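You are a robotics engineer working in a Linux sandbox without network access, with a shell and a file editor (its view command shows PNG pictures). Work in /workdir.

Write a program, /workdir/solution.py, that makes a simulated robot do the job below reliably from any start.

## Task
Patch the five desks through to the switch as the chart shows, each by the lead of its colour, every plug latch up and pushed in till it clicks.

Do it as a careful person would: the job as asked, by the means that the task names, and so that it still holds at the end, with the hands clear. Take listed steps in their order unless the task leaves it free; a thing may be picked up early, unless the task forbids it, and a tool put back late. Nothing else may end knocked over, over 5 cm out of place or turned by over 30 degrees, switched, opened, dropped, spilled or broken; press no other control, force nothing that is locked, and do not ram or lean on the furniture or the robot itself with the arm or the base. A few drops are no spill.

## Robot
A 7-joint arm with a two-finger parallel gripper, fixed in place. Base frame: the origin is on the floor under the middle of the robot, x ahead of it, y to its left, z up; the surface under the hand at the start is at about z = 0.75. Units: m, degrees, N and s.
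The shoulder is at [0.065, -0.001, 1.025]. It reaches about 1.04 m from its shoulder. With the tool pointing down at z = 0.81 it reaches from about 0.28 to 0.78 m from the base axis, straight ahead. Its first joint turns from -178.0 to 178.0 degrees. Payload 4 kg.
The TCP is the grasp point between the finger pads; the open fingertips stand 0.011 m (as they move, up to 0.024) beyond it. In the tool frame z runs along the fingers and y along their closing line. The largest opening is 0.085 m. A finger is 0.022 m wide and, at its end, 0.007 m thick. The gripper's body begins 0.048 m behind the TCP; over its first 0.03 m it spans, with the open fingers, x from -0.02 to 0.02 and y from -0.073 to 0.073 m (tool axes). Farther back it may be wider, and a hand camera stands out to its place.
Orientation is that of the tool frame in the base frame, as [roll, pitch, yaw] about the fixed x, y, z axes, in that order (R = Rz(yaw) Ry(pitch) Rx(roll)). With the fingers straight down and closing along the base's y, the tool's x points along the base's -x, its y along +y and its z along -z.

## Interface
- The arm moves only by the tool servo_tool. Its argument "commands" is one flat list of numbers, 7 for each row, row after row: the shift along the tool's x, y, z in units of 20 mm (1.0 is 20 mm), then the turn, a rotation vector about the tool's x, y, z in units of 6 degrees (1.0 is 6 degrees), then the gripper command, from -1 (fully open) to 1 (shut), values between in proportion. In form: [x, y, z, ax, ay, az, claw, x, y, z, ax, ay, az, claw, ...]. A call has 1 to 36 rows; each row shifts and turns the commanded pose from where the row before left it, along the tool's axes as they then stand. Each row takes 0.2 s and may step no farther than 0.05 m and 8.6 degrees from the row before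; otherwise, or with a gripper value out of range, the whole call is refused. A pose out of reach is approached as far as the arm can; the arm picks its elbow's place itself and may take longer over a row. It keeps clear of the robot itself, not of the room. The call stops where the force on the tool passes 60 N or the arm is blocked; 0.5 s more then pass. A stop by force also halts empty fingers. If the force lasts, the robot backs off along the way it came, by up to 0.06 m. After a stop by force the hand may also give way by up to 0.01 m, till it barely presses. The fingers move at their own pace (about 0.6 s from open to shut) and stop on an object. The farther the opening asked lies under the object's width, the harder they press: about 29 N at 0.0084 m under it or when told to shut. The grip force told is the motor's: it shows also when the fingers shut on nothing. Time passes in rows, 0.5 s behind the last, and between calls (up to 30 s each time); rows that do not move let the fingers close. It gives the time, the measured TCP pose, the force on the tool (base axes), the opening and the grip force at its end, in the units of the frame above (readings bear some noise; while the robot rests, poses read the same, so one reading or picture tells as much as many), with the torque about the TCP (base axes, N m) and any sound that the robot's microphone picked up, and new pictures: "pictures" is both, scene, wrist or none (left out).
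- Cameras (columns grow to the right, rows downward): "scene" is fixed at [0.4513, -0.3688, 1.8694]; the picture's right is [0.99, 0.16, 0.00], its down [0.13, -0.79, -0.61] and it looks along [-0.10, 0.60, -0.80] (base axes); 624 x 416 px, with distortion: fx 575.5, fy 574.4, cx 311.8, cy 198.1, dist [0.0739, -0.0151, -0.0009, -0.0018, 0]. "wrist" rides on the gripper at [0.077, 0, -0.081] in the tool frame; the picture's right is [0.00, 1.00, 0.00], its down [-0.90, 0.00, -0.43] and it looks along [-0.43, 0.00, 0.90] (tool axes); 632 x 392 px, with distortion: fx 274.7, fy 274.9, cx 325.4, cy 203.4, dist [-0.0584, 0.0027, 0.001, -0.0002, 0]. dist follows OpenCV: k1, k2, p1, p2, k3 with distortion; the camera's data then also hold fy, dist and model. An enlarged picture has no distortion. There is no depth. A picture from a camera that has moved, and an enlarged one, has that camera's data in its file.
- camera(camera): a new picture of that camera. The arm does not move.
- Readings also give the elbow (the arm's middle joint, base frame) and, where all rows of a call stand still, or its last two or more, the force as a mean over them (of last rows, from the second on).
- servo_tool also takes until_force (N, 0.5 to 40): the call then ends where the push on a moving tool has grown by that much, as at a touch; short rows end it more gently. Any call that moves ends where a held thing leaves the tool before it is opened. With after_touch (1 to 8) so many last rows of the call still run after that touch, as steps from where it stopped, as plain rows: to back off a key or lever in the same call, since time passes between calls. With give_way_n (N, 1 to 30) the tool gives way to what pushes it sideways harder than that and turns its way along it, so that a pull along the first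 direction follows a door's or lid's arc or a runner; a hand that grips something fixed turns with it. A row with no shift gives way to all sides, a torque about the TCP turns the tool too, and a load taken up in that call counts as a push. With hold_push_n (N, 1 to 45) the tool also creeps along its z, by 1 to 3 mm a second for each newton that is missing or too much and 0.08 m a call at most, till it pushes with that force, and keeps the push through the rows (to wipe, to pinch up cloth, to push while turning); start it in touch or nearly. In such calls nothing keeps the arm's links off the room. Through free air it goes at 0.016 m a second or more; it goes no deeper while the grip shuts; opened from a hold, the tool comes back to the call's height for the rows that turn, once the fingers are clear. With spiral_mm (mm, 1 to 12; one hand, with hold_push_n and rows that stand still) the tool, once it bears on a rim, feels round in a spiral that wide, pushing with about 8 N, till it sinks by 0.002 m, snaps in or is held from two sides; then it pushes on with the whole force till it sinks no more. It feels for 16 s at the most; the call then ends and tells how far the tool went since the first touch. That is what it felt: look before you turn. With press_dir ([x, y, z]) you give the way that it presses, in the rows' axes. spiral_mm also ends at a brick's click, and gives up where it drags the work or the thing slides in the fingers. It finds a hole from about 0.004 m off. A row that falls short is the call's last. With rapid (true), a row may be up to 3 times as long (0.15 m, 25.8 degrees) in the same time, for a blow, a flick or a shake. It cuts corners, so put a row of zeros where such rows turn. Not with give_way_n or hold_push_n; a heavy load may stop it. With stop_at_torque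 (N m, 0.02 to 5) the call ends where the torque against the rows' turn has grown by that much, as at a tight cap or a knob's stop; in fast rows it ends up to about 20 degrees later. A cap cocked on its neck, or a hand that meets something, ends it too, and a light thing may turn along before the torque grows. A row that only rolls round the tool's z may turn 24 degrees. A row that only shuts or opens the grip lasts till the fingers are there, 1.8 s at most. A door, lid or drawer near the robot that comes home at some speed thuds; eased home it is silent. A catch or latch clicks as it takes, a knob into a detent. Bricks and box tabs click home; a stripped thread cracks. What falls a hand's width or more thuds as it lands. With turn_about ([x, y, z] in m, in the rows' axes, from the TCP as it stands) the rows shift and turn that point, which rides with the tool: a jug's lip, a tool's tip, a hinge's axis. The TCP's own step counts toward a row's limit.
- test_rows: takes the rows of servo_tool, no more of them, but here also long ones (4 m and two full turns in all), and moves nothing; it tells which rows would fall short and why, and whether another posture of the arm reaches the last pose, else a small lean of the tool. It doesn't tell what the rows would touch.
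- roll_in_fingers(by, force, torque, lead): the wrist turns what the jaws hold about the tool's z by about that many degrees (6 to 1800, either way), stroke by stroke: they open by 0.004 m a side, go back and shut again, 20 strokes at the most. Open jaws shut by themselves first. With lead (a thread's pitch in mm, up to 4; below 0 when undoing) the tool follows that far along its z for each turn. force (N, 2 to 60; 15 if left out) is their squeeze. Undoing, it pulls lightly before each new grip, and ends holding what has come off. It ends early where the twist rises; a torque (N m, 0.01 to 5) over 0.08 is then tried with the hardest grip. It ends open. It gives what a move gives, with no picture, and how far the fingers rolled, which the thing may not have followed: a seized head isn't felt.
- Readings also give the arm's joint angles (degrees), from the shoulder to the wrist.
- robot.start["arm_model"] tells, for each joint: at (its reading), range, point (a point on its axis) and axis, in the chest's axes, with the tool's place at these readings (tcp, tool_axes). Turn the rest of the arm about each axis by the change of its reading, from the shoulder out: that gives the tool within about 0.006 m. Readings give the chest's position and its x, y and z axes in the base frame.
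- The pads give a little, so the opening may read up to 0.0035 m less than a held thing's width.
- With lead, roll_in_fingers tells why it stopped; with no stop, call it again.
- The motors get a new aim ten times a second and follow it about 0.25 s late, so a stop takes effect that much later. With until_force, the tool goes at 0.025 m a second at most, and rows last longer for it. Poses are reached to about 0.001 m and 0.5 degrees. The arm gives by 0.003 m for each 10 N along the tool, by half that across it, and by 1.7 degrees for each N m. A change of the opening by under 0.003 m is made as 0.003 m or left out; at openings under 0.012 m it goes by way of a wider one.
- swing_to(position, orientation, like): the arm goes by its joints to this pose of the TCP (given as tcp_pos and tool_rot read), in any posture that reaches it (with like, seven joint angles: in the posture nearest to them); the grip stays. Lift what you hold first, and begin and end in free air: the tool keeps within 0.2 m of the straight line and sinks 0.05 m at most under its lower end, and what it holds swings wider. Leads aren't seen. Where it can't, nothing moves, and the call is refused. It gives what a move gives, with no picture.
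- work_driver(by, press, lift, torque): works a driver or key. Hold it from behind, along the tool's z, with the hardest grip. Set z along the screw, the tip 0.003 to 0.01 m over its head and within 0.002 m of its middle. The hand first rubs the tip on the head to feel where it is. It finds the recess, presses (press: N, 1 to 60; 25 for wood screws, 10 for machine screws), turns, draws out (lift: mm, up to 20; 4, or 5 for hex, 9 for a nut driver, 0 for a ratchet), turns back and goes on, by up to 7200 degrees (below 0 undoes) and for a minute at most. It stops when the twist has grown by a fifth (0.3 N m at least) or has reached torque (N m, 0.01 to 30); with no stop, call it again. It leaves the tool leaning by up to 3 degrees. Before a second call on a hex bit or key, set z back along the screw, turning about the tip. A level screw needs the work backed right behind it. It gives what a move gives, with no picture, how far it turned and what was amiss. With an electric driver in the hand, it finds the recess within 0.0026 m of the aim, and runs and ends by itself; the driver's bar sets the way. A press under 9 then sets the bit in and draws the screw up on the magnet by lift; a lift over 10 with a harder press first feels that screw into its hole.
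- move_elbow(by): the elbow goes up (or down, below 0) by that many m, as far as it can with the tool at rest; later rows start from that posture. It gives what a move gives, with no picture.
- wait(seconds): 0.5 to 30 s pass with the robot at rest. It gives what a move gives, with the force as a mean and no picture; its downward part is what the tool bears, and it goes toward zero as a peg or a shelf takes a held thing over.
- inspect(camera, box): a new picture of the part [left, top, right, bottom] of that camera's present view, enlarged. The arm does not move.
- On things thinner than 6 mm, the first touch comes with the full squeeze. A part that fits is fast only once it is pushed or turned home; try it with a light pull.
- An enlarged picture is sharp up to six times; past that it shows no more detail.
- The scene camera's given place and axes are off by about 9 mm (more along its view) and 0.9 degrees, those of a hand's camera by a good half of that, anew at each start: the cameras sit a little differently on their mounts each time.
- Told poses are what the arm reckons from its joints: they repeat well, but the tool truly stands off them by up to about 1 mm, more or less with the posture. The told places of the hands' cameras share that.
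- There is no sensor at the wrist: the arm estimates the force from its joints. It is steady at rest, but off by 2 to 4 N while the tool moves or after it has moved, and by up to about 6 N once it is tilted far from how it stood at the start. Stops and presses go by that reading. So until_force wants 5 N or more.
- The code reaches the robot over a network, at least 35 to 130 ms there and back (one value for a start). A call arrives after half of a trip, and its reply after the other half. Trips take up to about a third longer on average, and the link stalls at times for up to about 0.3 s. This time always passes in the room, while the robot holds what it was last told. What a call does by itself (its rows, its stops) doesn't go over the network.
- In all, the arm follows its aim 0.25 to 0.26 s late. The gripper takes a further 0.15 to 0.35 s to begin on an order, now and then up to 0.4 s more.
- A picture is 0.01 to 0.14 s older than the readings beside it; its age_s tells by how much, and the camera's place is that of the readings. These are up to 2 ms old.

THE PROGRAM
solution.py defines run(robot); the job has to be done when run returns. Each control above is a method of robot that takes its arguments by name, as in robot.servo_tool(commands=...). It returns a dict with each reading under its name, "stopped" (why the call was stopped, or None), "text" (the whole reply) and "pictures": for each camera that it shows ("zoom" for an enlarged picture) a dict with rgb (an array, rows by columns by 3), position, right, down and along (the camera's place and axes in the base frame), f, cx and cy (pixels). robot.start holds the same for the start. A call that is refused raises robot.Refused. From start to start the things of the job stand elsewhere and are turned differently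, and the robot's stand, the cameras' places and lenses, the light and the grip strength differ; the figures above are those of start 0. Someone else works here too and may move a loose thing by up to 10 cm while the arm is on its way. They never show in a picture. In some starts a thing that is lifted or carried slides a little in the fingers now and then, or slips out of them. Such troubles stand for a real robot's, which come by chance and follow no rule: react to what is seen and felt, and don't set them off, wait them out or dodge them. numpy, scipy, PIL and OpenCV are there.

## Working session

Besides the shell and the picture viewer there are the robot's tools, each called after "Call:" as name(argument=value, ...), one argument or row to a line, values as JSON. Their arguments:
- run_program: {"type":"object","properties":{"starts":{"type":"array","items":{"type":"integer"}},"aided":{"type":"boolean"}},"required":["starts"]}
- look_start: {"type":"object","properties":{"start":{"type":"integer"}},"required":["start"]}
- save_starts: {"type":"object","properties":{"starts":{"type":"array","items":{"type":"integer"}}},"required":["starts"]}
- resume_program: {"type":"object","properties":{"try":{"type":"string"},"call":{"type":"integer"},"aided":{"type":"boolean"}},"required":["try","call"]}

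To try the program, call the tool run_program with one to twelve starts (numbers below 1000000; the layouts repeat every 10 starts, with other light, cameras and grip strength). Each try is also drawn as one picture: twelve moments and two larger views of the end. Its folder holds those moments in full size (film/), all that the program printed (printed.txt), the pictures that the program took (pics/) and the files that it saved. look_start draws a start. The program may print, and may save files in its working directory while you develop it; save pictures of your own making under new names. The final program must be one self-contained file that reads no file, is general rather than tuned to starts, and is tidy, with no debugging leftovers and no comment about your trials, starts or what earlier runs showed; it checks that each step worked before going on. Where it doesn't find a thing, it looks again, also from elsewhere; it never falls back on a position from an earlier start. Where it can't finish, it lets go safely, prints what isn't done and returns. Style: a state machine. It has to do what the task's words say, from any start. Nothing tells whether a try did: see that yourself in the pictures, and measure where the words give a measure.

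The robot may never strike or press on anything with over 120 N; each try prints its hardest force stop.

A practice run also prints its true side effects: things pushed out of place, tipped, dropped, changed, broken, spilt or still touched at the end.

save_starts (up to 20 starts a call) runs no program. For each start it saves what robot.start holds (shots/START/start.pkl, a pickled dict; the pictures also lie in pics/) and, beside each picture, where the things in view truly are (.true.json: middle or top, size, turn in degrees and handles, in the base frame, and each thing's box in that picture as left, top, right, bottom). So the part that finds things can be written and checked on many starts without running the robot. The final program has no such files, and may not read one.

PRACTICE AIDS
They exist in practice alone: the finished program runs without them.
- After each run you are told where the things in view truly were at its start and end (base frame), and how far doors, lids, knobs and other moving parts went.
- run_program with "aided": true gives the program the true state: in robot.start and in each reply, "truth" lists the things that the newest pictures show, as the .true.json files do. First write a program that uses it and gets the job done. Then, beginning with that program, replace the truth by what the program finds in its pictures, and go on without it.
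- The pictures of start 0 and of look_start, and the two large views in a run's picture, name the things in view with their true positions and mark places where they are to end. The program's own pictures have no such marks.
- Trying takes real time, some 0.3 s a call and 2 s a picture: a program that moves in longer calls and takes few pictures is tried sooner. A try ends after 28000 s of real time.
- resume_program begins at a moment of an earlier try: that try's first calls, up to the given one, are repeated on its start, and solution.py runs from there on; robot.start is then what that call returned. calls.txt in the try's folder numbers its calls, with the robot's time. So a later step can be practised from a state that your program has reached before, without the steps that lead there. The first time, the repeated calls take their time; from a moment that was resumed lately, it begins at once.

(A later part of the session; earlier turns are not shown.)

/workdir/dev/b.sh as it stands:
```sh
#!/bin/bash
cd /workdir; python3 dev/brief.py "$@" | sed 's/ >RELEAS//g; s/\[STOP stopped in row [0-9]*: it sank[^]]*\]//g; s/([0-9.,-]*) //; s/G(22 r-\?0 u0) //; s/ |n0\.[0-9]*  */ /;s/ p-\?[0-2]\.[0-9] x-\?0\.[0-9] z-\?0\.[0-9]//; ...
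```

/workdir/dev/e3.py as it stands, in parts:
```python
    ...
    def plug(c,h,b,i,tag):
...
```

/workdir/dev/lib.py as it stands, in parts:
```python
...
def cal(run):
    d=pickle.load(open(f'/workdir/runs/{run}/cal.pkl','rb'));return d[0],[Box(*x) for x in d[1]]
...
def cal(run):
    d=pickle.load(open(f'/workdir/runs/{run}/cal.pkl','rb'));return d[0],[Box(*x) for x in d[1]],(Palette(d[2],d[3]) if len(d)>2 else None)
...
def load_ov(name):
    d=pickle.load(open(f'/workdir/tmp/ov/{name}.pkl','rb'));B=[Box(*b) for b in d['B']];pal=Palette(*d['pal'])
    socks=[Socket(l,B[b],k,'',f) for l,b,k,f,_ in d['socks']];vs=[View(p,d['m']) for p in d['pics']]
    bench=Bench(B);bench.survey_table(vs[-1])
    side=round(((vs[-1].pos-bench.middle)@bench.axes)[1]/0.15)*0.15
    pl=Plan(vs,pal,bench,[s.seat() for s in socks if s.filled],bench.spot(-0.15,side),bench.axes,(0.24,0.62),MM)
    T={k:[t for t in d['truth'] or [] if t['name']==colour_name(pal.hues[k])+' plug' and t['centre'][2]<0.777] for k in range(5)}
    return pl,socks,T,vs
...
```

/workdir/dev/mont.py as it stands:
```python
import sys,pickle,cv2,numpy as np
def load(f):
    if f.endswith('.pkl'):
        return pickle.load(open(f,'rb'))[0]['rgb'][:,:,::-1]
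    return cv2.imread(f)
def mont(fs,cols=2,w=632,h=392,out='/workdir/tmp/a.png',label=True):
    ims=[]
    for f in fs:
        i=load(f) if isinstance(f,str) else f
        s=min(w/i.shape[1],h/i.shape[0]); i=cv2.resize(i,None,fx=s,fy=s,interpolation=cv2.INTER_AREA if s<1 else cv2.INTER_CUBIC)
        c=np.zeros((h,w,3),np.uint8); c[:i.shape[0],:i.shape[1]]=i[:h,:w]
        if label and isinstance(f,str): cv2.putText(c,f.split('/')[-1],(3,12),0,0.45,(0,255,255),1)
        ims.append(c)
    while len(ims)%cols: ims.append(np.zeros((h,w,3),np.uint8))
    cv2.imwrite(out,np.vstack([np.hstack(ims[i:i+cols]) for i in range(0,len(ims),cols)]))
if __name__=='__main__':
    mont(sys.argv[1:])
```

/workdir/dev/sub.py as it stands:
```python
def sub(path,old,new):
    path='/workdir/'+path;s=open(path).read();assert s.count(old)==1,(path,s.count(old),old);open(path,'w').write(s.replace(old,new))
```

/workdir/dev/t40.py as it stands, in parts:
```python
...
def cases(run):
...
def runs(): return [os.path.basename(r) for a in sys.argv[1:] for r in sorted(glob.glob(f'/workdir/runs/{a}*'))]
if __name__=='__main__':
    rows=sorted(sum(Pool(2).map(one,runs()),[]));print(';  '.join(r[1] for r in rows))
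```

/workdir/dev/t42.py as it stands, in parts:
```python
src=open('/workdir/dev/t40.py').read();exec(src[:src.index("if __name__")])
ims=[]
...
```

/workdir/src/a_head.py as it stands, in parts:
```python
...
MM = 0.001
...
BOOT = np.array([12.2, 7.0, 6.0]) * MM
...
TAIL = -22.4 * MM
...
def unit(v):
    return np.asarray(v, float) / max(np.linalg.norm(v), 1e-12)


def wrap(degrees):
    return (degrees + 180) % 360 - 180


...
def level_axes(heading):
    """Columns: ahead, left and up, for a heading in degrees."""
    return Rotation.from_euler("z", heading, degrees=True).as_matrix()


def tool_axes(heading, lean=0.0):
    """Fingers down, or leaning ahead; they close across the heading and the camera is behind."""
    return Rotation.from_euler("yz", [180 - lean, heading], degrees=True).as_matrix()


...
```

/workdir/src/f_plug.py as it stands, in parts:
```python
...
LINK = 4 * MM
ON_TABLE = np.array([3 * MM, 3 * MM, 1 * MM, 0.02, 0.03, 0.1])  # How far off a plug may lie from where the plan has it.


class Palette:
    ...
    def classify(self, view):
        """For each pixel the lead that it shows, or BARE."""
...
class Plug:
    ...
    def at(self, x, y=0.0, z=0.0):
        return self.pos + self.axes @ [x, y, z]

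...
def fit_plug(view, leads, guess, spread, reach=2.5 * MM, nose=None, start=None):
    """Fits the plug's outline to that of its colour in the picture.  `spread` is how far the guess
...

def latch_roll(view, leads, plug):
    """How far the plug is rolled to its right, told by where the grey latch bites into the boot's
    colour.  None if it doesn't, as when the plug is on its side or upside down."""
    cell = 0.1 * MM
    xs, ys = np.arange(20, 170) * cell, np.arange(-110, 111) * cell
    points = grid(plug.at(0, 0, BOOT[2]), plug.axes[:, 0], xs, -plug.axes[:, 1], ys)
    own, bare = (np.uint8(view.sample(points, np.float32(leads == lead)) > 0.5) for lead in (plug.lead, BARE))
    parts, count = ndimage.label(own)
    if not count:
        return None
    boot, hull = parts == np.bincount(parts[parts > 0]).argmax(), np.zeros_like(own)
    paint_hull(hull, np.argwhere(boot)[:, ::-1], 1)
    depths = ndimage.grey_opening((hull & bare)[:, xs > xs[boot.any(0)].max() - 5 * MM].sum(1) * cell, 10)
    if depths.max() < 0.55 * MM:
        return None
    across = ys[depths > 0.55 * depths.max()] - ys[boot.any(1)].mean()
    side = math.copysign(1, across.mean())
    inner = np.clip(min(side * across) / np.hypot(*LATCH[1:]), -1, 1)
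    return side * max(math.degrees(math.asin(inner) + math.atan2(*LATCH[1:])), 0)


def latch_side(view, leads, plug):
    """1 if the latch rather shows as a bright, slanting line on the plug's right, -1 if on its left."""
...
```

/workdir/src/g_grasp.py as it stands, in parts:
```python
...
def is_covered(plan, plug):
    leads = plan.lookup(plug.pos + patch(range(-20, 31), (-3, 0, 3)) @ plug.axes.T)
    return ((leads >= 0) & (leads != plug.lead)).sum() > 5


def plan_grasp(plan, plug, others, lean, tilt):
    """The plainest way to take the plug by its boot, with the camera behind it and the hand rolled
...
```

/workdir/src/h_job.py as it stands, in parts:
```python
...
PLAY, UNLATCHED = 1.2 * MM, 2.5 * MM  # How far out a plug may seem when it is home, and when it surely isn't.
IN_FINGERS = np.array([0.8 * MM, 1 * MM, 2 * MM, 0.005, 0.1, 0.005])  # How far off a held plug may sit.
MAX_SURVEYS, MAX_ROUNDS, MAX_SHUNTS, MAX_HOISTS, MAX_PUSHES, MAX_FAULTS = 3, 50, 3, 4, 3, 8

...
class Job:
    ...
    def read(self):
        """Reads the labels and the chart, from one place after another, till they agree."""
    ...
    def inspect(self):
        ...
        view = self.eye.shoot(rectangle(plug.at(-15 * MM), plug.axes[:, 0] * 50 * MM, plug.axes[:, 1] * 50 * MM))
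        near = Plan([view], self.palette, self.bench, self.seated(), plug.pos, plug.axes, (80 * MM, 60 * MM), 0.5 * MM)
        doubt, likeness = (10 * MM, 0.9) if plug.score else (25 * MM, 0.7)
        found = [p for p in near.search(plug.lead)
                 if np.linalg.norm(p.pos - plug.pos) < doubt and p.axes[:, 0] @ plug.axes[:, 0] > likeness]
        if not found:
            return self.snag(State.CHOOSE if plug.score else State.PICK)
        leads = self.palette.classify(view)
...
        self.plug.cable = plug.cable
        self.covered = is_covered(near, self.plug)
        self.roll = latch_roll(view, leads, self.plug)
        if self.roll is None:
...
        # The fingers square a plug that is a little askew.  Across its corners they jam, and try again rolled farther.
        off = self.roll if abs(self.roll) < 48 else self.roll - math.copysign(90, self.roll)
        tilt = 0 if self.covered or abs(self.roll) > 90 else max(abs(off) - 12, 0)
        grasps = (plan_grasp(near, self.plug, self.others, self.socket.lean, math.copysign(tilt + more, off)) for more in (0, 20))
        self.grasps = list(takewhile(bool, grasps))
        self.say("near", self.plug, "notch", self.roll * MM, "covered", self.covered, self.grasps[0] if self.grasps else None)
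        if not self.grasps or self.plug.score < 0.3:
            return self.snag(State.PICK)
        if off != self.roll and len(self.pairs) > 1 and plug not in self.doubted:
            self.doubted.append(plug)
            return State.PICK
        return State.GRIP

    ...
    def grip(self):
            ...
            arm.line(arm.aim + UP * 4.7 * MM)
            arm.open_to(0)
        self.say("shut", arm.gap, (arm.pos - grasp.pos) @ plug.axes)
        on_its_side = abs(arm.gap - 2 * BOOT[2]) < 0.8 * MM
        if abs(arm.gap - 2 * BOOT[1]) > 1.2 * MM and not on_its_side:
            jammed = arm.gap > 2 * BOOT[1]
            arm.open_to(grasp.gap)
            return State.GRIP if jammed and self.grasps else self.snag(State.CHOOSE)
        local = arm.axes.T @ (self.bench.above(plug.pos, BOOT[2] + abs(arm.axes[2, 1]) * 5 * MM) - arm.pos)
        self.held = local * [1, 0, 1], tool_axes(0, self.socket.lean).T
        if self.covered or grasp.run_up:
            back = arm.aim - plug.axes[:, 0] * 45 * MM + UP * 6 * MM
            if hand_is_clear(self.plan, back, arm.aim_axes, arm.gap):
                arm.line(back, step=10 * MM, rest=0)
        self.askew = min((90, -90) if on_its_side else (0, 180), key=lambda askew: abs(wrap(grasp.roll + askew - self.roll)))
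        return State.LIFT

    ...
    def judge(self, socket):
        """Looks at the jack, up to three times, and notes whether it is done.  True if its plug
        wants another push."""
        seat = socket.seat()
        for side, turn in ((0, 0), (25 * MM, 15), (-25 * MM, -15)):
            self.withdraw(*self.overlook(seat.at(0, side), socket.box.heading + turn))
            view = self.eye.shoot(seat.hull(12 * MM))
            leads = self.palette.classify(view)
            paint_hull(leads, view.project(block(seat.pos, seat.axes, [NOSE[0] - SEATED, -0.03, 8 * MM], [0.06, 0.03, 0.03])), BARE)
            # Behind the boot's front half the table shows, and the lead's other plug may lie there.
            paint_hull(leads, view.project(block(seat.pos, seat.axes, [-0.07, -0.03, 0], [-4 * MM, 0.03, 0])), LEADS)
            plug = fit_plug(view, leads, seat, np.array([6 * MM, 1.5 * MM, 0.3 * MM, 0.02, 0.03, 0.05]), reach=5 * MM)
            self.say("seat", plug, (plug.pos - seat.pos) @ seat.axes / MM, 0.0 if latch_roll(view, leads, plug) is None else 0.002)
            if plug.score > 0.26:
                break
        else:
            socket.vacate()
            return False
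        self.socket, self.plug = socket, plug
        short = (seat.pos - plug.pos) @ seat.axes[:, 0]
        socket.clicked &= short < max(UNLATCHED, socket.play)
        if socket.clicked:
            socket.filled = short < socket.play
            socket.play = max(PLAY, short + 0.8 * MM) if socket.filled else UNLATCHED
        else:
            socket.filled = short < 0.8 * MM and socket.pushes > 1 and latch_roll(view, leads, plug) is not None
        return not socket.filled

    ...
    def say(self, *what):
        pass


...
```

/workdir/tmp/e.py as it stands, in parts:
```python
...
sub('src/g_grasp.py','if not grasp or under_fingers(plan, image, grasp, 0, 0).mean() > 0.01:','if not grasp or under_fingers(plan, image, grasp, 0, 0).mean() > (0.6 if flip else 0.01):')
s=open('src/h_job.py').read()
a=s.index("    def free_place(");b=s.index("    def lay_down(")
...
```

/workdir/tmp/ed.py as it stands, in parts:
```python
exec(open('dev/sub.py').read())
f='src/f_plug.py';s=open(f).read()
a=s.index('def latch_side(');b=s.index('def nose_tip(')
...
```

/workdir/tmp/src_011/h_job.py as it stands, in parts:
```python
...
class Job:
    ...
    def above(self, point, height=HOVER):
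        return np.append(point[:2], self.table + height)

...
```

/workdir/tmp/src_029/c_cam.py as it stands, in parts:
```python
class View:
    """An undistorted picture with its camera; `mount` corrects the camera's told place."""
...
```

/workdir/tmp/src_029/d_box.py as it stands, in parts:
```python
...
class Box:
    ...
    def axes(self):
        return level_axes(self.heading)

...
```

```bash
cd /workdir && cat > /tmp/q.py <<'EOF'
exec(open('/workdir/dev/lib.py').read())
run='032_start202'
ovs=sorted(int(f[:-4].split('_')[-1]) for f in glob.glob(f'/workdir/tmp/ov/{run}_*'));print(ovs)
pl,socks,T,vs=load_ov(f'{run}_{max(k for k in ovs if k<=54):03d}');b=pl.bench
print([(p.lead,((p.at(TAIL)-b.middle)@b.axes/MM).round()) for p in pl.seated],[(s.lead,s.filled) for s in socks])
EOF
python3 /tmp/q.py; cat dev/x9.py; cat dev/t17.py
```

```text
[28, 41, 54, 82, 112, 144, 172, 200]
[] [(0, False), (0, False), (1, False), (1, False), (2, False), (2, False), (3, False), (3, False), (4, False), (4, False)]
# layout 2: after the shunts, only yellow and blue are patched
MAX_ROUNDS = 14
_choose = Dev.choose
def choose(s):
    if s.rounds == 2 and (1 in s.over[0] or 0 in s.over[1]):
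        s.sockets = [k for k in s.sockets if k.lead < 2]; note('    [0] ONLY01')
    return _choose(s)
Dev.choose = choose
Dev.check = lambda s: State.RETIRE
# rectified overviews: RUN:k (k-th overview, negative from the end) ...
exec(open('/workdir/dev/lib.py').read())
ims=[]
for a in sys.argv[1:]:
    run,ks=a.split(':');P=pics(run);m,B,pal=cal(run)
    sel=[p for p in P if p['tag'] in('CHOOSE','RETIRE','CHECK','SORT') and p['pic']['f']<300]
    mid=(B[0].foot+B[1].foot)/2;A=B[0].axes
    g=grid(mid+UP*0.007,-A[:,1],np.arange(-0.66,0.66,0.0016),-A[:,0],np.arange(-0.05,0.40,0.0016))
    r=np.linalg.norm((g-SHOULDER)[...,:2],axis=-1)
    for k in ks.split(','):
        p=sel[int(k)] if abs(int(k))<20 else min(sel,key=lambda p:abs(p['n']-int(k)));im=bgr(View(p['pic'],m).sample(g)*1.25);im[np.abs(r-0.705)<0.001]=(255,0,255)
        ims.append(tagged(im,f"{run[-2:]}:{p['n']}"))
mont(ims,2,825,282)
```

```bash
cd /workdir && python3 dev/t17.py 032_start202:0,2,3 032_start252:2 029_start182:2,3,4,5; W=150 dev/b.sh 029_start182 029_start192 | cut -c1-900 | head -60
```

```text
===== 029_start182
 SH0 SH1 h-0 [hoist 107 False]
52 ora>012; 78 ora>6; 107 red>009; 134 gre>010 -65 None >PICK
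136 gre>3; 162 red>4 30 None >PICK
164 TOW red>4 30 tow [-87.6 8.3] PULL [-172.2 -76.9] 43 g4.0
181 gre>010 25 LOW |a0.68 p5.6 x0.5 z0.0 k0.0 m7 P17 P24! S-0.2k2.0(s0.51)
209 red>4; 238 yel>2; 264 blu>1 125 cov G(19 r0 u48) g7.6
278 blu>1 125 cov None >PICK
280 blu>008 125 h5 |a0.65 p-5.1 x0.1 z0.7 k0.0 m2  sp9 P17! S0.5k2.0(s0.54)
309 yel>007 45 None >PICK
311 TOW yel>007 45 tow [-194.9 -163.1] PULL [-244.3 -356.9] 47 g3.6
328 yel>007 50 None >PICK
330 TOW yel>007 50 tow [-247.8 -139.2] PULL [-229.7 -338.4] 51 g4.0
346 yel>007 55 s0.79 ROLL-18 cov None >PICK
348 TOW yel>007 55 s0.79 tow [-192.3 -258.6] PULL [-193.2 -318.6] 16 g3.6
364 yel>007 75 cov None >PICK
366 TOW yel>007 75 tow [-232.5 -249.6] PULL [-217.7 -286.8] 12 g4.0
382 yel>007 70 cov G(19 r0 u18) LOW |a0.53 p10.9 x1.4 z7.2 k0.0 NONOSE t90 m-5 >ENTER m-2 sp-1 >ALIGN |a0.74 k0.0 NONOSE NOJACK m-1 sp2 >ALIGN |a0.66 
437 blu>1 35 cov None >PICK
439 TOW blu>1 35 tow [-281.8 103.4] PULL [-93.4 -10.2] -31 g4.0
456 blu>1 20 cov G(22 r0 u24) LOW OK
484 TOW yel>007 -120 s0.68 tow [-295.6 -20.8] SWING [-232.5 -110.3] 25 g3.2
502 yel>007 -90 s0.74 t25 >PICK
504 TOW yel>007 -90 s0.74 tow [-184.4 -23.8] SWING [-210.3 -100.] 0 g0.0
517 yel>007 -90 s0.76 t27 >PICK
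519 TOW yel>007 -90 s0.76 tow [-186.6 -21.9] SWING [-225.3 -110.7] 0 g0.0
532 yel>007 -90 s0.74 t27 >PICK
534 TOW yel>007 -90 s0.74 tow [-84.7 -77.] PULL [-193.8 -356.5] -81 g3.2
550 TOW yel>007 -120 s0.70 tow [-299.9 -72.5] SWING [-236.4 -111.1] 25 g3.2 [heard thud [-0.1, -0.1, -0.1]]
567 yel>007 75 t111 h4 g18.0 >GRIP h4 g18.4
588 TOW yel>007 75 tow [-172.7 -167.4] SWING [-223.9 -218.] 0 g3.6
606 yel>007 45 ROLL120 t98 >TURN_O [turn 180 [-60.0]] SHORT
630 yel>007 135 ROLL-20 G(22 r-8 u0) t112 |a0.47 p-6.0 x1.0 z5.1 k0.0 NONOSE NOJACK m0  sp0 >ALIGN |a0.52 p-14.1 x-0.4 z-0.2 k0.0 >SET_DO [heard thud 
660 yel>007 85 ROLL-25 G(22 r-13 u0) t90 |a0.56 k0.0 m1  sp10 P17! CHECKS [time 1865.5 calls 710 rounds 30]
===== 029_start192
 SH0 SH1 h-1 [hoist 101 False]
52 ora>012; 80 ora>6; 111 red>009; 139 gre>010 -70 None >PICK
141 gre>3; 169 red>4 35 None >PICK
171 TOW red>4 35 tow [-88. 5.6] PULL [-173.7 -78.5] 42 g4.0
190 gre>010 35 LOW |a0.61 p5.2 x0.4 z0.2 k0.0 m7 P17! S0.2k2.0(s0.53)
219 red>4; 252 yel>2; 280 blu>1 125 h4 |a0.56 p-3.6 x0.2 z0.7 k0.0 m-0  sp7 P17! S-1.0k2.0(s0.50)
308 yel>007 93 s0.00 t90 >PICK
310 TOW yel>007 93 s0.00 tow [-229.2 -159.6] PULL [-262. 17.4] -45 g2.8
327 yel>007 40 None >PICK
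329 TOW yel>007 40 tow None
334 yel>007 35 None >PICK
336 TOW yel>007 35 tow [-281.8 -34.7] PULL [-277. -74.4] 8 g3.2
352 yel>007 20 None >PICK
354 TOW yel>007 20 tow [ -70.9 -174.8] PULL [-182.8 -259.] 61 h23 g17.2
364 yel>007 20 None >PICK
366 TOW yel>007 20 tow [ -70.9 -174.8] PULL [-184.9 -256.] 60 h21 g17.2
376 TOW blu>008 -142 s0.00 tow [-144.4 -70.4] PULL [-55.2 9.9] 8 g2.4
389 TOW blu>008 -147 s0.00 tow [-144.5 -69.6] PULL [-57.5 13.] 9 g2.4
402 TOW blu>008 -142 s0.00 tow [-105. -64.4] PULL [-38.1 9.9] 7 g2.4
415 TOW blu>008 -148 s0.00 tow [-101.1 -64.1] PULL [-30.4 6.6] 7 g2.4
428 TOW blu>008 -142 s0.00 tow [-140.5 -68.9] PULL [-53.5 13.7] 9 g3.2 [unhook [-53.4  13.6  98.4] [-0.8 -2.7 -2.9]]
450 yel>007 20 None >PICK
452 TOW yel>007 20 tow [-105.9 -158.6] PULL [-245.2 -237.2] 48 g4.0
469 yel>007 15 None >PICK
471 TOW yel>007 15 tow [-280.5 -111.5] PULL [-226.4 60.2] -37 g3.6
```

View /workdir/tmp/a.png

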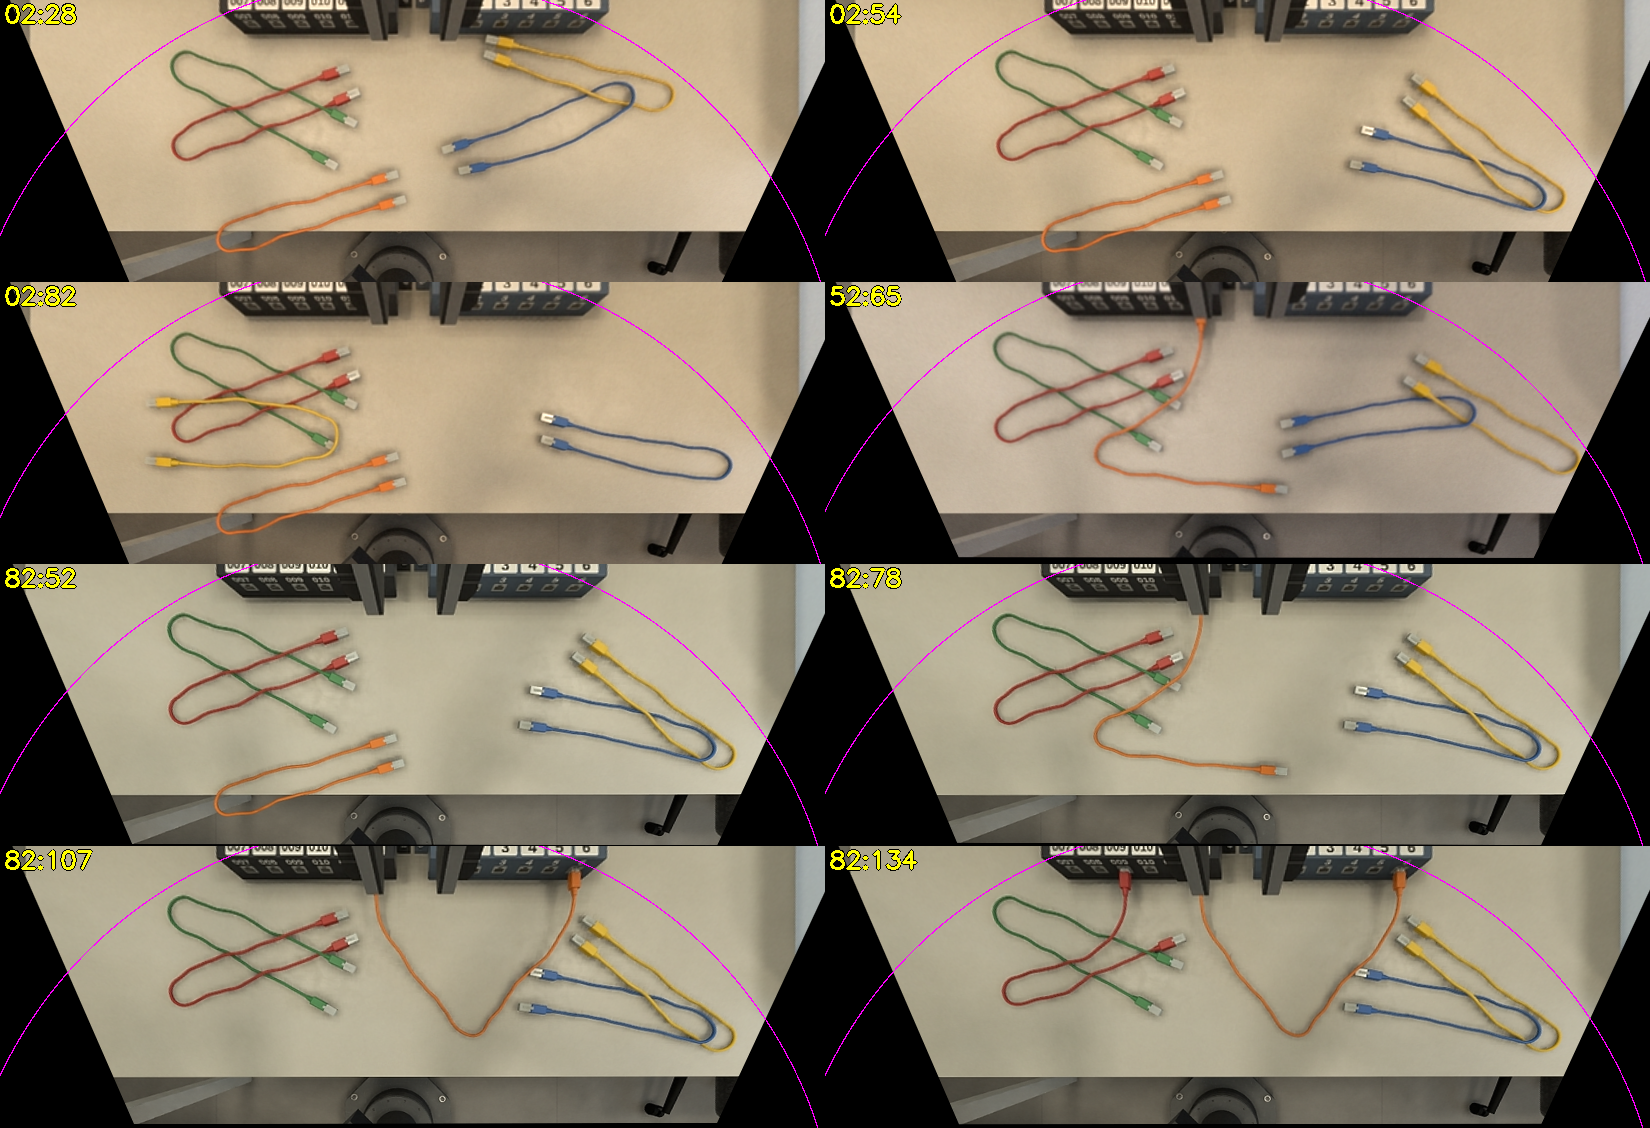

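```bash
cd /workdir && grep -n "" runs/032_start208/notes.txt | sed -n '/\[25[0-9]\]/,$p' | cut -c1-170 | head -90; python3 dev/t40.py 025 027 028 029 032 | cut -c1-3500
```

```text
99:    [259] order 0 4 1 [6.0, 0.1, 0.0] [6.0, 0.1, 0.0] [(0, set()), (1, set()), (2, set()), (3, {2}), (4, set())]
100:[259] t=611 INSPECT yellow lead in 2 P0(0.2574,0.6286,0.7556 y145.0 p0.0 r0.0 s0.97)
101:    [261] near P0(0.2575,0.6194,0.7560 y135.8 p0.2 r-1.0 s0.38) notch -0.0142 covered False G(gap22 roll-10 run0)
102:        truth-est [-1.  -1.1 11. ] yaw 5.2 tilt 68 q [  62   70  -62   40 -124  -89   49]
103:    [264] touched -0.0011
104:    [266] shut 0.0140 [0.0004 0.0004 0.0001]
105:    [267] pinned False
106:    [267] detour [0, 46]
107:    [270] carried [ 0.4 -1.3 -0.7] 0.0140
108:    [271] align P0(0.4764,0.3928,0.7839 y44.7 p-6.3 r0.1 s0.53) [ 1.1 -0.6  4.6] True [ 0.   0.2 -0.3] 0.0000
109:        truth-est [-1.4 -0.3  4.9] yaw 0.8 tilt 68 q [  20   59  -49   77 -134  -64  -29]
110:    [273] met 0.0027
111:    [274] spiral 0.0061
112:    [276] pressed 17 0.0072 [-18.4  -5.6   0.9] 
113:    [277] pressed 24 0.0088 [-23.4  -5.2   4.2] 
114:    [278] pressed 31 0.0185 [-29.2  -5.5   8.4] 
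115:    [279] pressed 38 0.0180 [-31.8  -1.7   6.8] 
116:    [280] home 0.0185 [-29.6  -4.3   7.3]
117:    [283] unhook [-14.5 -92.7  61.8] [ 0.6 -0.5  1.1]
118:   [287] SHORT ['row 5 (row 5: joint 4, 6 at its end (1 is at the shoulder); short by 0.011 m and 1.0 degre']
119:    [291] seat P0(0.4959,0.4137,0.7796 y47.0 p-0.0 r-0.1 s0.46) [-3.2  0.3  0. ] 0.0000
120:    [291] RELEASE -> REGRIP
121:    [294] REGRIP -> PUSH
122:    [295] pressed 17 0.0115 [-16.4  -2.8   6.6] 
123:    [296] pressed 24 0.0138 [-24.2  -2.9   9.5] 
124:    [297] pressed 31 0.0238 [-26.7  -2.6  12.8] 
125:    [298] pressed 38 0.0234 [-34.9   1.5  13.7] 
126:   [299] STOP stopped in row 9: the arm was blocked (hand on something outside); the commanded pose is now the measured one
127:    [299] pressed 45 0.0219 [-3.5 -1.9  2.9] 
128:    [300] home 0.0221 [-0.9 -2.2  1.5]
129:    [305] seat P0(0.4984,0.4157,0.7796 y45.2 p0.0 r-0.0 s0.00) [0. 0. 0.] 0.0000
130:    [307] seat P0(0.4984,0.4157,0.7796 y45.2 p-0.0 r0.0 s0.00) [-0.  0. -0.] 0.0000
131:    [309] seat P0(0.4984,0.4157,0.7796 y45.2 p0.0 r-0.0 s0.00) [-0.  0.  0.] 0.0000
132:    [309] RELEASE -> CHOOSE
133:    [314] order 0 4 1 [6.0, 0.1, 0.0] [6.0, 0.1, 0.0] [(0, set()), (1, set()), (2, set()), (3, {2}), (4, set())]
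134:[314] t=755 INSPECT yellow lead in 007 P0(0.4560,0.4369,0.7556 y-10.0 p0.0 r0.0 s0.59)
135:        truth-est [22.9 -2.3  0.4] yaw 177.0 tilt 90 q [  27   57  -41   61 -145  -73  -74]
136:    [316] INSPECT -> CHOOSE
137:    [321] order 0 4 1 [6.0, 0.1, 0.0] [6.0, 0.1, 0.0] [(0, set()), (1, set()), (2, set()), (3, {2}), (4, set())]
138:[321] t=774 INSPECT yellow lead in 2 P0(0.1502,0.5377,0.7556 y130.0 p0.0 r0.0 s0.97)
139:    [323] near P0(0.1523,0.5348,0.7559 y129.9 p0.3 r0.0 s0.84) notch 0.1200 covered False G(gap22 roll0 run0)
140:        truth-est [ 0.  -0.3  0.2] yaw -179.9 tilt 90 q [  56   63  -68   72 -123  -80   10]
141:    [323] INSPECT -> PICK
142:[323] t=779 INSPECT yellow lead in 2 P0(0.1502,0.5377,0.7556 y130.0 p0.0 r0.0 s0.97)
143:    [325] near P0(0.1523,0.5347,0.7559 y130.0 p0.2 r-0.1 s0.84) notch -0.1200 covered False G(gap22 roll0 run0)
144:        truth-est [ 0.1 -0.3  0.1] yaw -180.0 tilt 90 q [  56   63  -68   72 -123  -80   10]
145:    [328] touched -0.0003
146:    [330] shut 0.0140 [-0.     -0.0003  0.0006]
147:    [331] LIFT -> TURN_OVER
148:    [331] turn 180 [-60.0]
149:    [337] TURN_OVER -> CHOOSE
150:time 825.9 calls 339 rounds 15
192:553 p-24 z8 s0.42 r40|p-12 z-0 s0.75;  192:581 p-24 z8 s0.37 r34|p-18 z2 s0.71;  192:603 p-24 z9 s0.36 r30|p-22 z4 s0.72;  182:632 p-22 z8 s0.35 r-20|p-10 z6 s0.73;  182:569 p-21 z15 s0.35 r-11|p-10 z5 s0.61;  146:336 p-14 z6 s0.13 r-120|p-6 z3 s0.14;  146:835 p-13 z6 s0.20 r-120|p-3 z2 s0.19;  165:676 p-13 z10 s0.85 r-120|p-10 z11 s0.83;  165:678 p-13 z10 s0.86 r-120|p-11 z11 s0.83;  175:657 p-11 z8 s0.84 r-120|p-13 z10 s0.83;  175:661 p-11 z8 s0.86 r-120|p-10 z9 s0.85;  252:332 p-11 z3 s0.85 r-120|p-9 z5 s0.83;  252:334 p-11 z3 s0.85 r-120|p-2 z3 s0.84;  252:314 p-2 z22 s0.44 r2|p-14 z13 s0.43;  146:884 p-1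 z2 s0.19 r-120|p-0 z-2 s0.28;  120:320 p0 z0 s0.44 r-120|p-3 z0 s0.48;  120:396 p0 z-0 s0.42 r2 cov|p-12 z8 s0.40;  120:413 p0 z0 s0.60 r-2 cov|p1 z1 s0.60;  122:192 p0 z0 s0.65 r-1|p-2 z3 s0.64;  122:224 p0 z-0 s0.59 r-1 cov|p-5 z6 s0.57;  122:269 p0 z2 s0.49 r16|p-5 z13 s0.70;  123:280 p0 z-0 s0.54 r0|p-7 z5 s0.53;  126:286 p0 z0 s0.57 r-1 cov|p-3 z2 s0.57;  128:327 p0 z0 s0.55 r0|p-6 z5 s0.55;  129:350 p0 z-0 s0.60 r10 cov|p-0 z2 s0.59;  130:301 p0 z-0 s0.35 r120|p-9 z5 s0.39;  130:319 p0 z0 s0.52 r0 cov|p3 z-3 s0.52;  142:427 p0 z2 s0.41 r27|p5 z8 s0.78;  146:273 p0 z0 s0.61 r-1 cov|p2 z2 s0.61;  149:328 p0 z-0 s0.59 r13 cov|p-0 z1 s0.59;  162:340 p0 z0 s0.32 r106|p-3 z-0 s0.33;  166:215 p0 z0 s0.62 r-2 cov|p-5 z4 s0.61;  168:241 p0 z0 s0.57 r106|p-1 z1 s0.57;  182:348 p0 z0 s0.50 r-18 cov|p-1 z1 s0.50;  182:366 p0 z0 s0.56 r-10 cov|p0 z2 s0.55;  182:384 p0 z0 s0.58 r10 cov|p-2 z2 s0.58;  182:662 p0 z3 s0.54 r-25|p3 z6 s0.77;  183:187 p0 z0 s0.65 r0|p-0 z1 s0.65;  184:254 p0 z-0 s0.53 r-120|p-1 z2 s0.53;  185:247 p0 z1 s0.45 r120|p-5 z4 s0.46;  186:209 p0 z0 s0.61 r0 cov|p-1 z1 s0.61;  186:99 p0 z0 s0.58 r-1|p-2 z2 s0.57;  192:489 p0 z2 s0.41 r1 cov|p1 z3 s0.41;  212:112 p0 z-0 s0.62 r-0|p1 z1 s0.61;  212:145 p0 z1 s0.43 r-120|p2 z1 s0.46;  212:147 p0 z1 s0.46 r120|p-2 z0 s0.47;  232:113 p0 z0 s0.58 r-1|p-0 z2 s0.58;  242:148 p0 z1 s0.42 r120|p-2 z1 s0.43;  242:150 p0 z1 s0.46 r120|p-7 z5 s0.45;  252:158 p0 z0 s0.43 r-120|p0 z5 s0.41;  252:160 p0 z0 s0.45 r120|p-2 z1 s0.44;  187:200 p1 z2 s0.45 r16|p-0 z3 s0.65;  195:546 p1 z2 s0.43 r120|p-2 z5 s0.82;  195:550 p1 z2 s0.44 r120|p5 z9 s0.79;  207:200 p2 z2 s0.47 r14|p-0 z3 s0.60;  145:173 p4 z2 s0.48 r120|p-1 z4 s0.46;  162:422 p4 z14 s0.55 r22|p7 z15 s0.67;  167:451 p4 z1 s0.56 r1|p3 z0 s0.55;  172:180 p4 z2 s0.41 r-15|p-7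 z9 s0.54;  188:358 p4 z2 s0.59 r-20|p4 z3 s0.68;  130:344 p5 z3 s0.35 r18 cov|p-9 z8 s0.54;  195:581 p6 z3 s0.45 r120|p-5 z2 s0.46;  127:465 p9 z26 s0.49 r120|p-19 z21 s0.50;  188:236 p11 z3 s0.81 r-2|p5 z3 s0.79;  195:415 p11 z2 s0.82 r-120|p7 z7 s0.84;  195:419 p11 z2 s0.83 r120|p8 z5 s0.85;  120:438 p12 z6 s0.33 r-36|p11 z9 s0.71;  142:194 p13 z4 s0.77 r2|p6 z4 s0.79;  132:524 p14 z4 s0.71 r8|p13 z8 s0.79;  145:197 p16 z7 s0.40 r120|p0 z2 s0.43;  208:261 p22 z11 s0.38 r-14|p15 z8 s0.80;  127:502 p23 z8 s0.78 r-120|p11 z3 s0.81;  127:488 p24 z12 s0.74 r120|p11 z7 s0.78;  182:519 p63 z-93 s0.16 r5|p-21 z11 s0.20;  182:534 p63 z-94 s0.20 r5|p3 z4 s0.21;  182:504 p65 z-90 s0.22 r3|p18 z8 s0.22
```

```bash
cd /workdir && cat > /tmp/e5.py <<'EOF'
exec(open('dev/sub.py').read())
sub('src/f_plug.py','''def latch_roll(view, leads, plug):''','''def refit_propped(view, leads, flat):
    """A plug that fits badly as lying flat may be propped up on a cable.  The plug, and how far its nose dips."""
    if flat.score < 0.55:
        guesses = (Plug(flat.lead, flat.pos + unit(view.pos - flat.pos) * rise * MM, flat.axes @ tool_axes(0, -dip) @ tool_axes(0))
                   for dip, rise in ((-18, 5), (0, 0), (18, 9)))
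        free = max((fit_plug(view, leads, guess, PROPPED) for guess in guesses), key=lambda plug: plug.score)
        # The fit makes too little of a dip.
        dip = -1.4 * math.degrees(math.asin(free.axes[2, 0]))
        if free.score > max(0.6, flat.score + 0.2) and abs(dip) > 10:
            return Plug(flat.lead, np.append(free.pos[:2], flat.pos[2]), level_axes(free.heading), free.score), dip
    return flat, 0.0


def latch_roll(view, leads, plug):''')
sub('src/f_plug.py','''ON_TABLE = np.array([3 * MM, 3 * MM, 1 * MM, 0.02, 0.03, 0.1])  # How far off a plug may lie from where the plan has it.
''','''# How far a plug may be from where it is thought to be: three shifts and three turns.
ON_TABLE = np.array([3 * MM, 3 * MM, 1 * MM, 0.02, 0.03, 0.1])
PROPPED = np.array([3 * MM, 3 * MM, 6 * MM, 0.3, 0.2, 0.15])
IN_FINGERS = np.array([0.8 * MM, 1 * MM, 2 * MM, 0.005, 0.1, 0.005])
IN_JACK = np.array([6 * MM, 1.5 * MM, 0.3 * MM, 0.02, 0.03, 0.05])
''')
sub('src/h_job.py','''IN_FINGERS = np.array([0.8 * MM, 1 * MM, 2 * MM, 0.005, 0.1, 0.005])  # How far off a held plug may sit.
''','')
sub('src/h_job.py','np.array([6 * MM, 1.5 * MM, 0.3 * MM, 0.02, 0.03, 0.05])','IN_JACK')
sub('src/h_job.py','''        self.plug = fit_plug(view, leads, found[0], ON_TABLE)
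        self.plug.cable = plug.cable
        self.covered = is_covered(near, self.plug)
        self.roll = latch_roll(view, leads, self.plug)
        if self.roll is None:
            self.roll = latch_side(view, leads, self.plug) * (10 if self.covered else 120)
''','''        flat = fit_plug(view, leads, found[0], ON_TABLE)
        self.plug, self.dip = refit_propped(view, leads, flat)
        self.plug.cable = plug.cable
        self.covered = is_covered(near, self.plug)
        self.roll = latch_roll(view, leads, flat)
        if self.roll is None:
            self.roll = latch_side(view, leads, flat) * (10 if self.covered else 120)
''')
sub('src/h_job.py','''        grasps = (plan_grasp(near, self.plug, self.others, self.socket.lean, math.copysign(tilt + more, off)) for more in (0, 20))
''','''        lean = np.clip(self.socket.lean - self.dip, 0, 28)
        grasps = (plan_grasp(near, self.plug, self.others, lean, math.copysign(tilt + more, off)) for more in (0, 20))
''')
sub('src/h_job.py','''        local = arm.axes.T @ (self.bench.above(plug.pos, BOOT[2] + abs(arm.axes[2, 1]) * 5 * MM) - arm.pos)
        self.held = local * [1, 0, 1], tool_axes(0, self.socket.lean).T
''','''        middle = self.bench.above(plug.pos, BOOT[2] + (5 * abs(arm.axes[2, 1]) + 0.4 * abs(self.dip)) * MM)
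        self.held = arm.axes.T @ (middle - arm.pos) * [1, 0, 1], tool_axes(0, grasp.lean + self.dip).T
''')
sub('src/h_job.py','''        self.say("near", self.plug,''','''        self.say("dip", self.dip) if self.dip else None
        self.say("near", self.plug,''')
EOF
python3 /tmp/e5.py; cat > dev/t44.py <<'EOF'
src=open('/workdir/dev/t40.py').read();exec(src[:src.index("if __name__")])
def one(run):
    m,B,pal=cal(run);o=[]
    for d in cases(run):
        if 'pic' in d:
            v=View(d['pic'],m);leads=pal.classify(v);g=Plug(d['lead'],d['pos'],level_axes(d['yaw']),d['score'])
            q,dip=refit_propped(v,leads,g)
            if dip: o.append(f"{run[-3:]}:{d['n']} true {d['pitch']} dip {dip:.0f} roll {d['roll']:.0f} dyaw {d['dyaw']:.0f}/{wrap(q.heading-g.heading):.0f} shift {((q.pos-g.pos)@g.axes/MM).round()[:2]}")
    return o
if __name__=='__main__': print('\n'.join(sum(Pool(2).map(one,runs()),[])))
EOF
python3 dev/t44.py 025 027 028 029 032; grep -A1 -h "\[553\] near\|\[581\] near\|\[603\] near" runs/029_start192/notes.txt | cut -c1-120
```

```text
120:438 true 12 dip 15 roll -36 dyaw 8/-1 shift [-2. -1.]
146:954 true -14 dip -18 roll -59 dyaw -21/2 shift [-1.  1.]
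182:569 true -21 dip -13 roll -11 dyaw -167/3 shift [0. 0.]
182:632 true -22 dip -14 roll -20 dyaw -13/-3 shift [0. 0.]
192:553 true -24 dip -17 roll 40 dyaw 15/-4 shift [ 0. -0.]
192:581 true -24 dip -25 roll 34 dyaw 11/-5 shift [ 1. -0.]
192:603 true -24 dip -31 roll 30 dyaw 10/-4 shift [-0. -1.]
208:261 true 22 dip 21 roll -14 dyaw 5/-0 shift [-1. -1.]
    [553] near P0(0.3101,0.4367,0.7565 y63.8 p-0.1 r0.0 s0.42) notch 0.0404 covered False G(gap22 roll28 run0)
        truth-est [-0.5 -1.6  8.5] yaw 15.2 tilt 114 q [  42   47  -34   78 -153  -63  -15]
--
    [581] near P0(0.2953,0.4453,0.7565 y66.3 p0.1 r0.1 s0.37) notch 0.0342 covered False G(gap22 roll22 run0)
        truth-est [-0.4 -1.4  8.5] yaw 10.7 tilt 114 q [  38   53  -51   77 -139  -69  -22]
--
    [603] near P0(0.2845,0.4445,0.7564 y70.2 p0.0 r-0.4 s0.36) notch 0.0305 covered False G(gap22 roll19 run0)
        truth-est [-0.7 -1.5  8.6] yaw 9.8 tilt 114 q [  38   52  -52   80 -138  -68  -20]
```

```bash
cd /workdir && cat > /tmp/e6.py <<'EOF'
exec(open('dev/sub.py').read())
sub('src/f_plug.py','''        guesses = (Plug(flat.lead, flat.pos + unit(view.pos - flat.pos) * rise * MM, flat.axes @ tool_axes(0, -dip) @ tool_axes(0))
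                   for dip, rise in ((-18, 5), (0, 0), (18, 9)))
''','''        guesses = (Plug(flat.lead, flat.pos + unit(view.pos - flat.pos) * rise * MM,
                        flat.axes @ Rotation.from_euler("y", dip, degrees=True).as_matrix())
                   for dip, rise in ((-18, 5), (0, 0), (18, 9)))
''')
EOF
python3 /tmp/e6.py; cp -r src tmp/src_033; ./build.sh dev/hook.py dev/trace.py dev/x4.py; python3 -m pyflakes solution.py 2>&1 | head; cat dev/x4.py
```

```text
python3.13: No module named pyflakes
MAX_ROUNDS = 32
```

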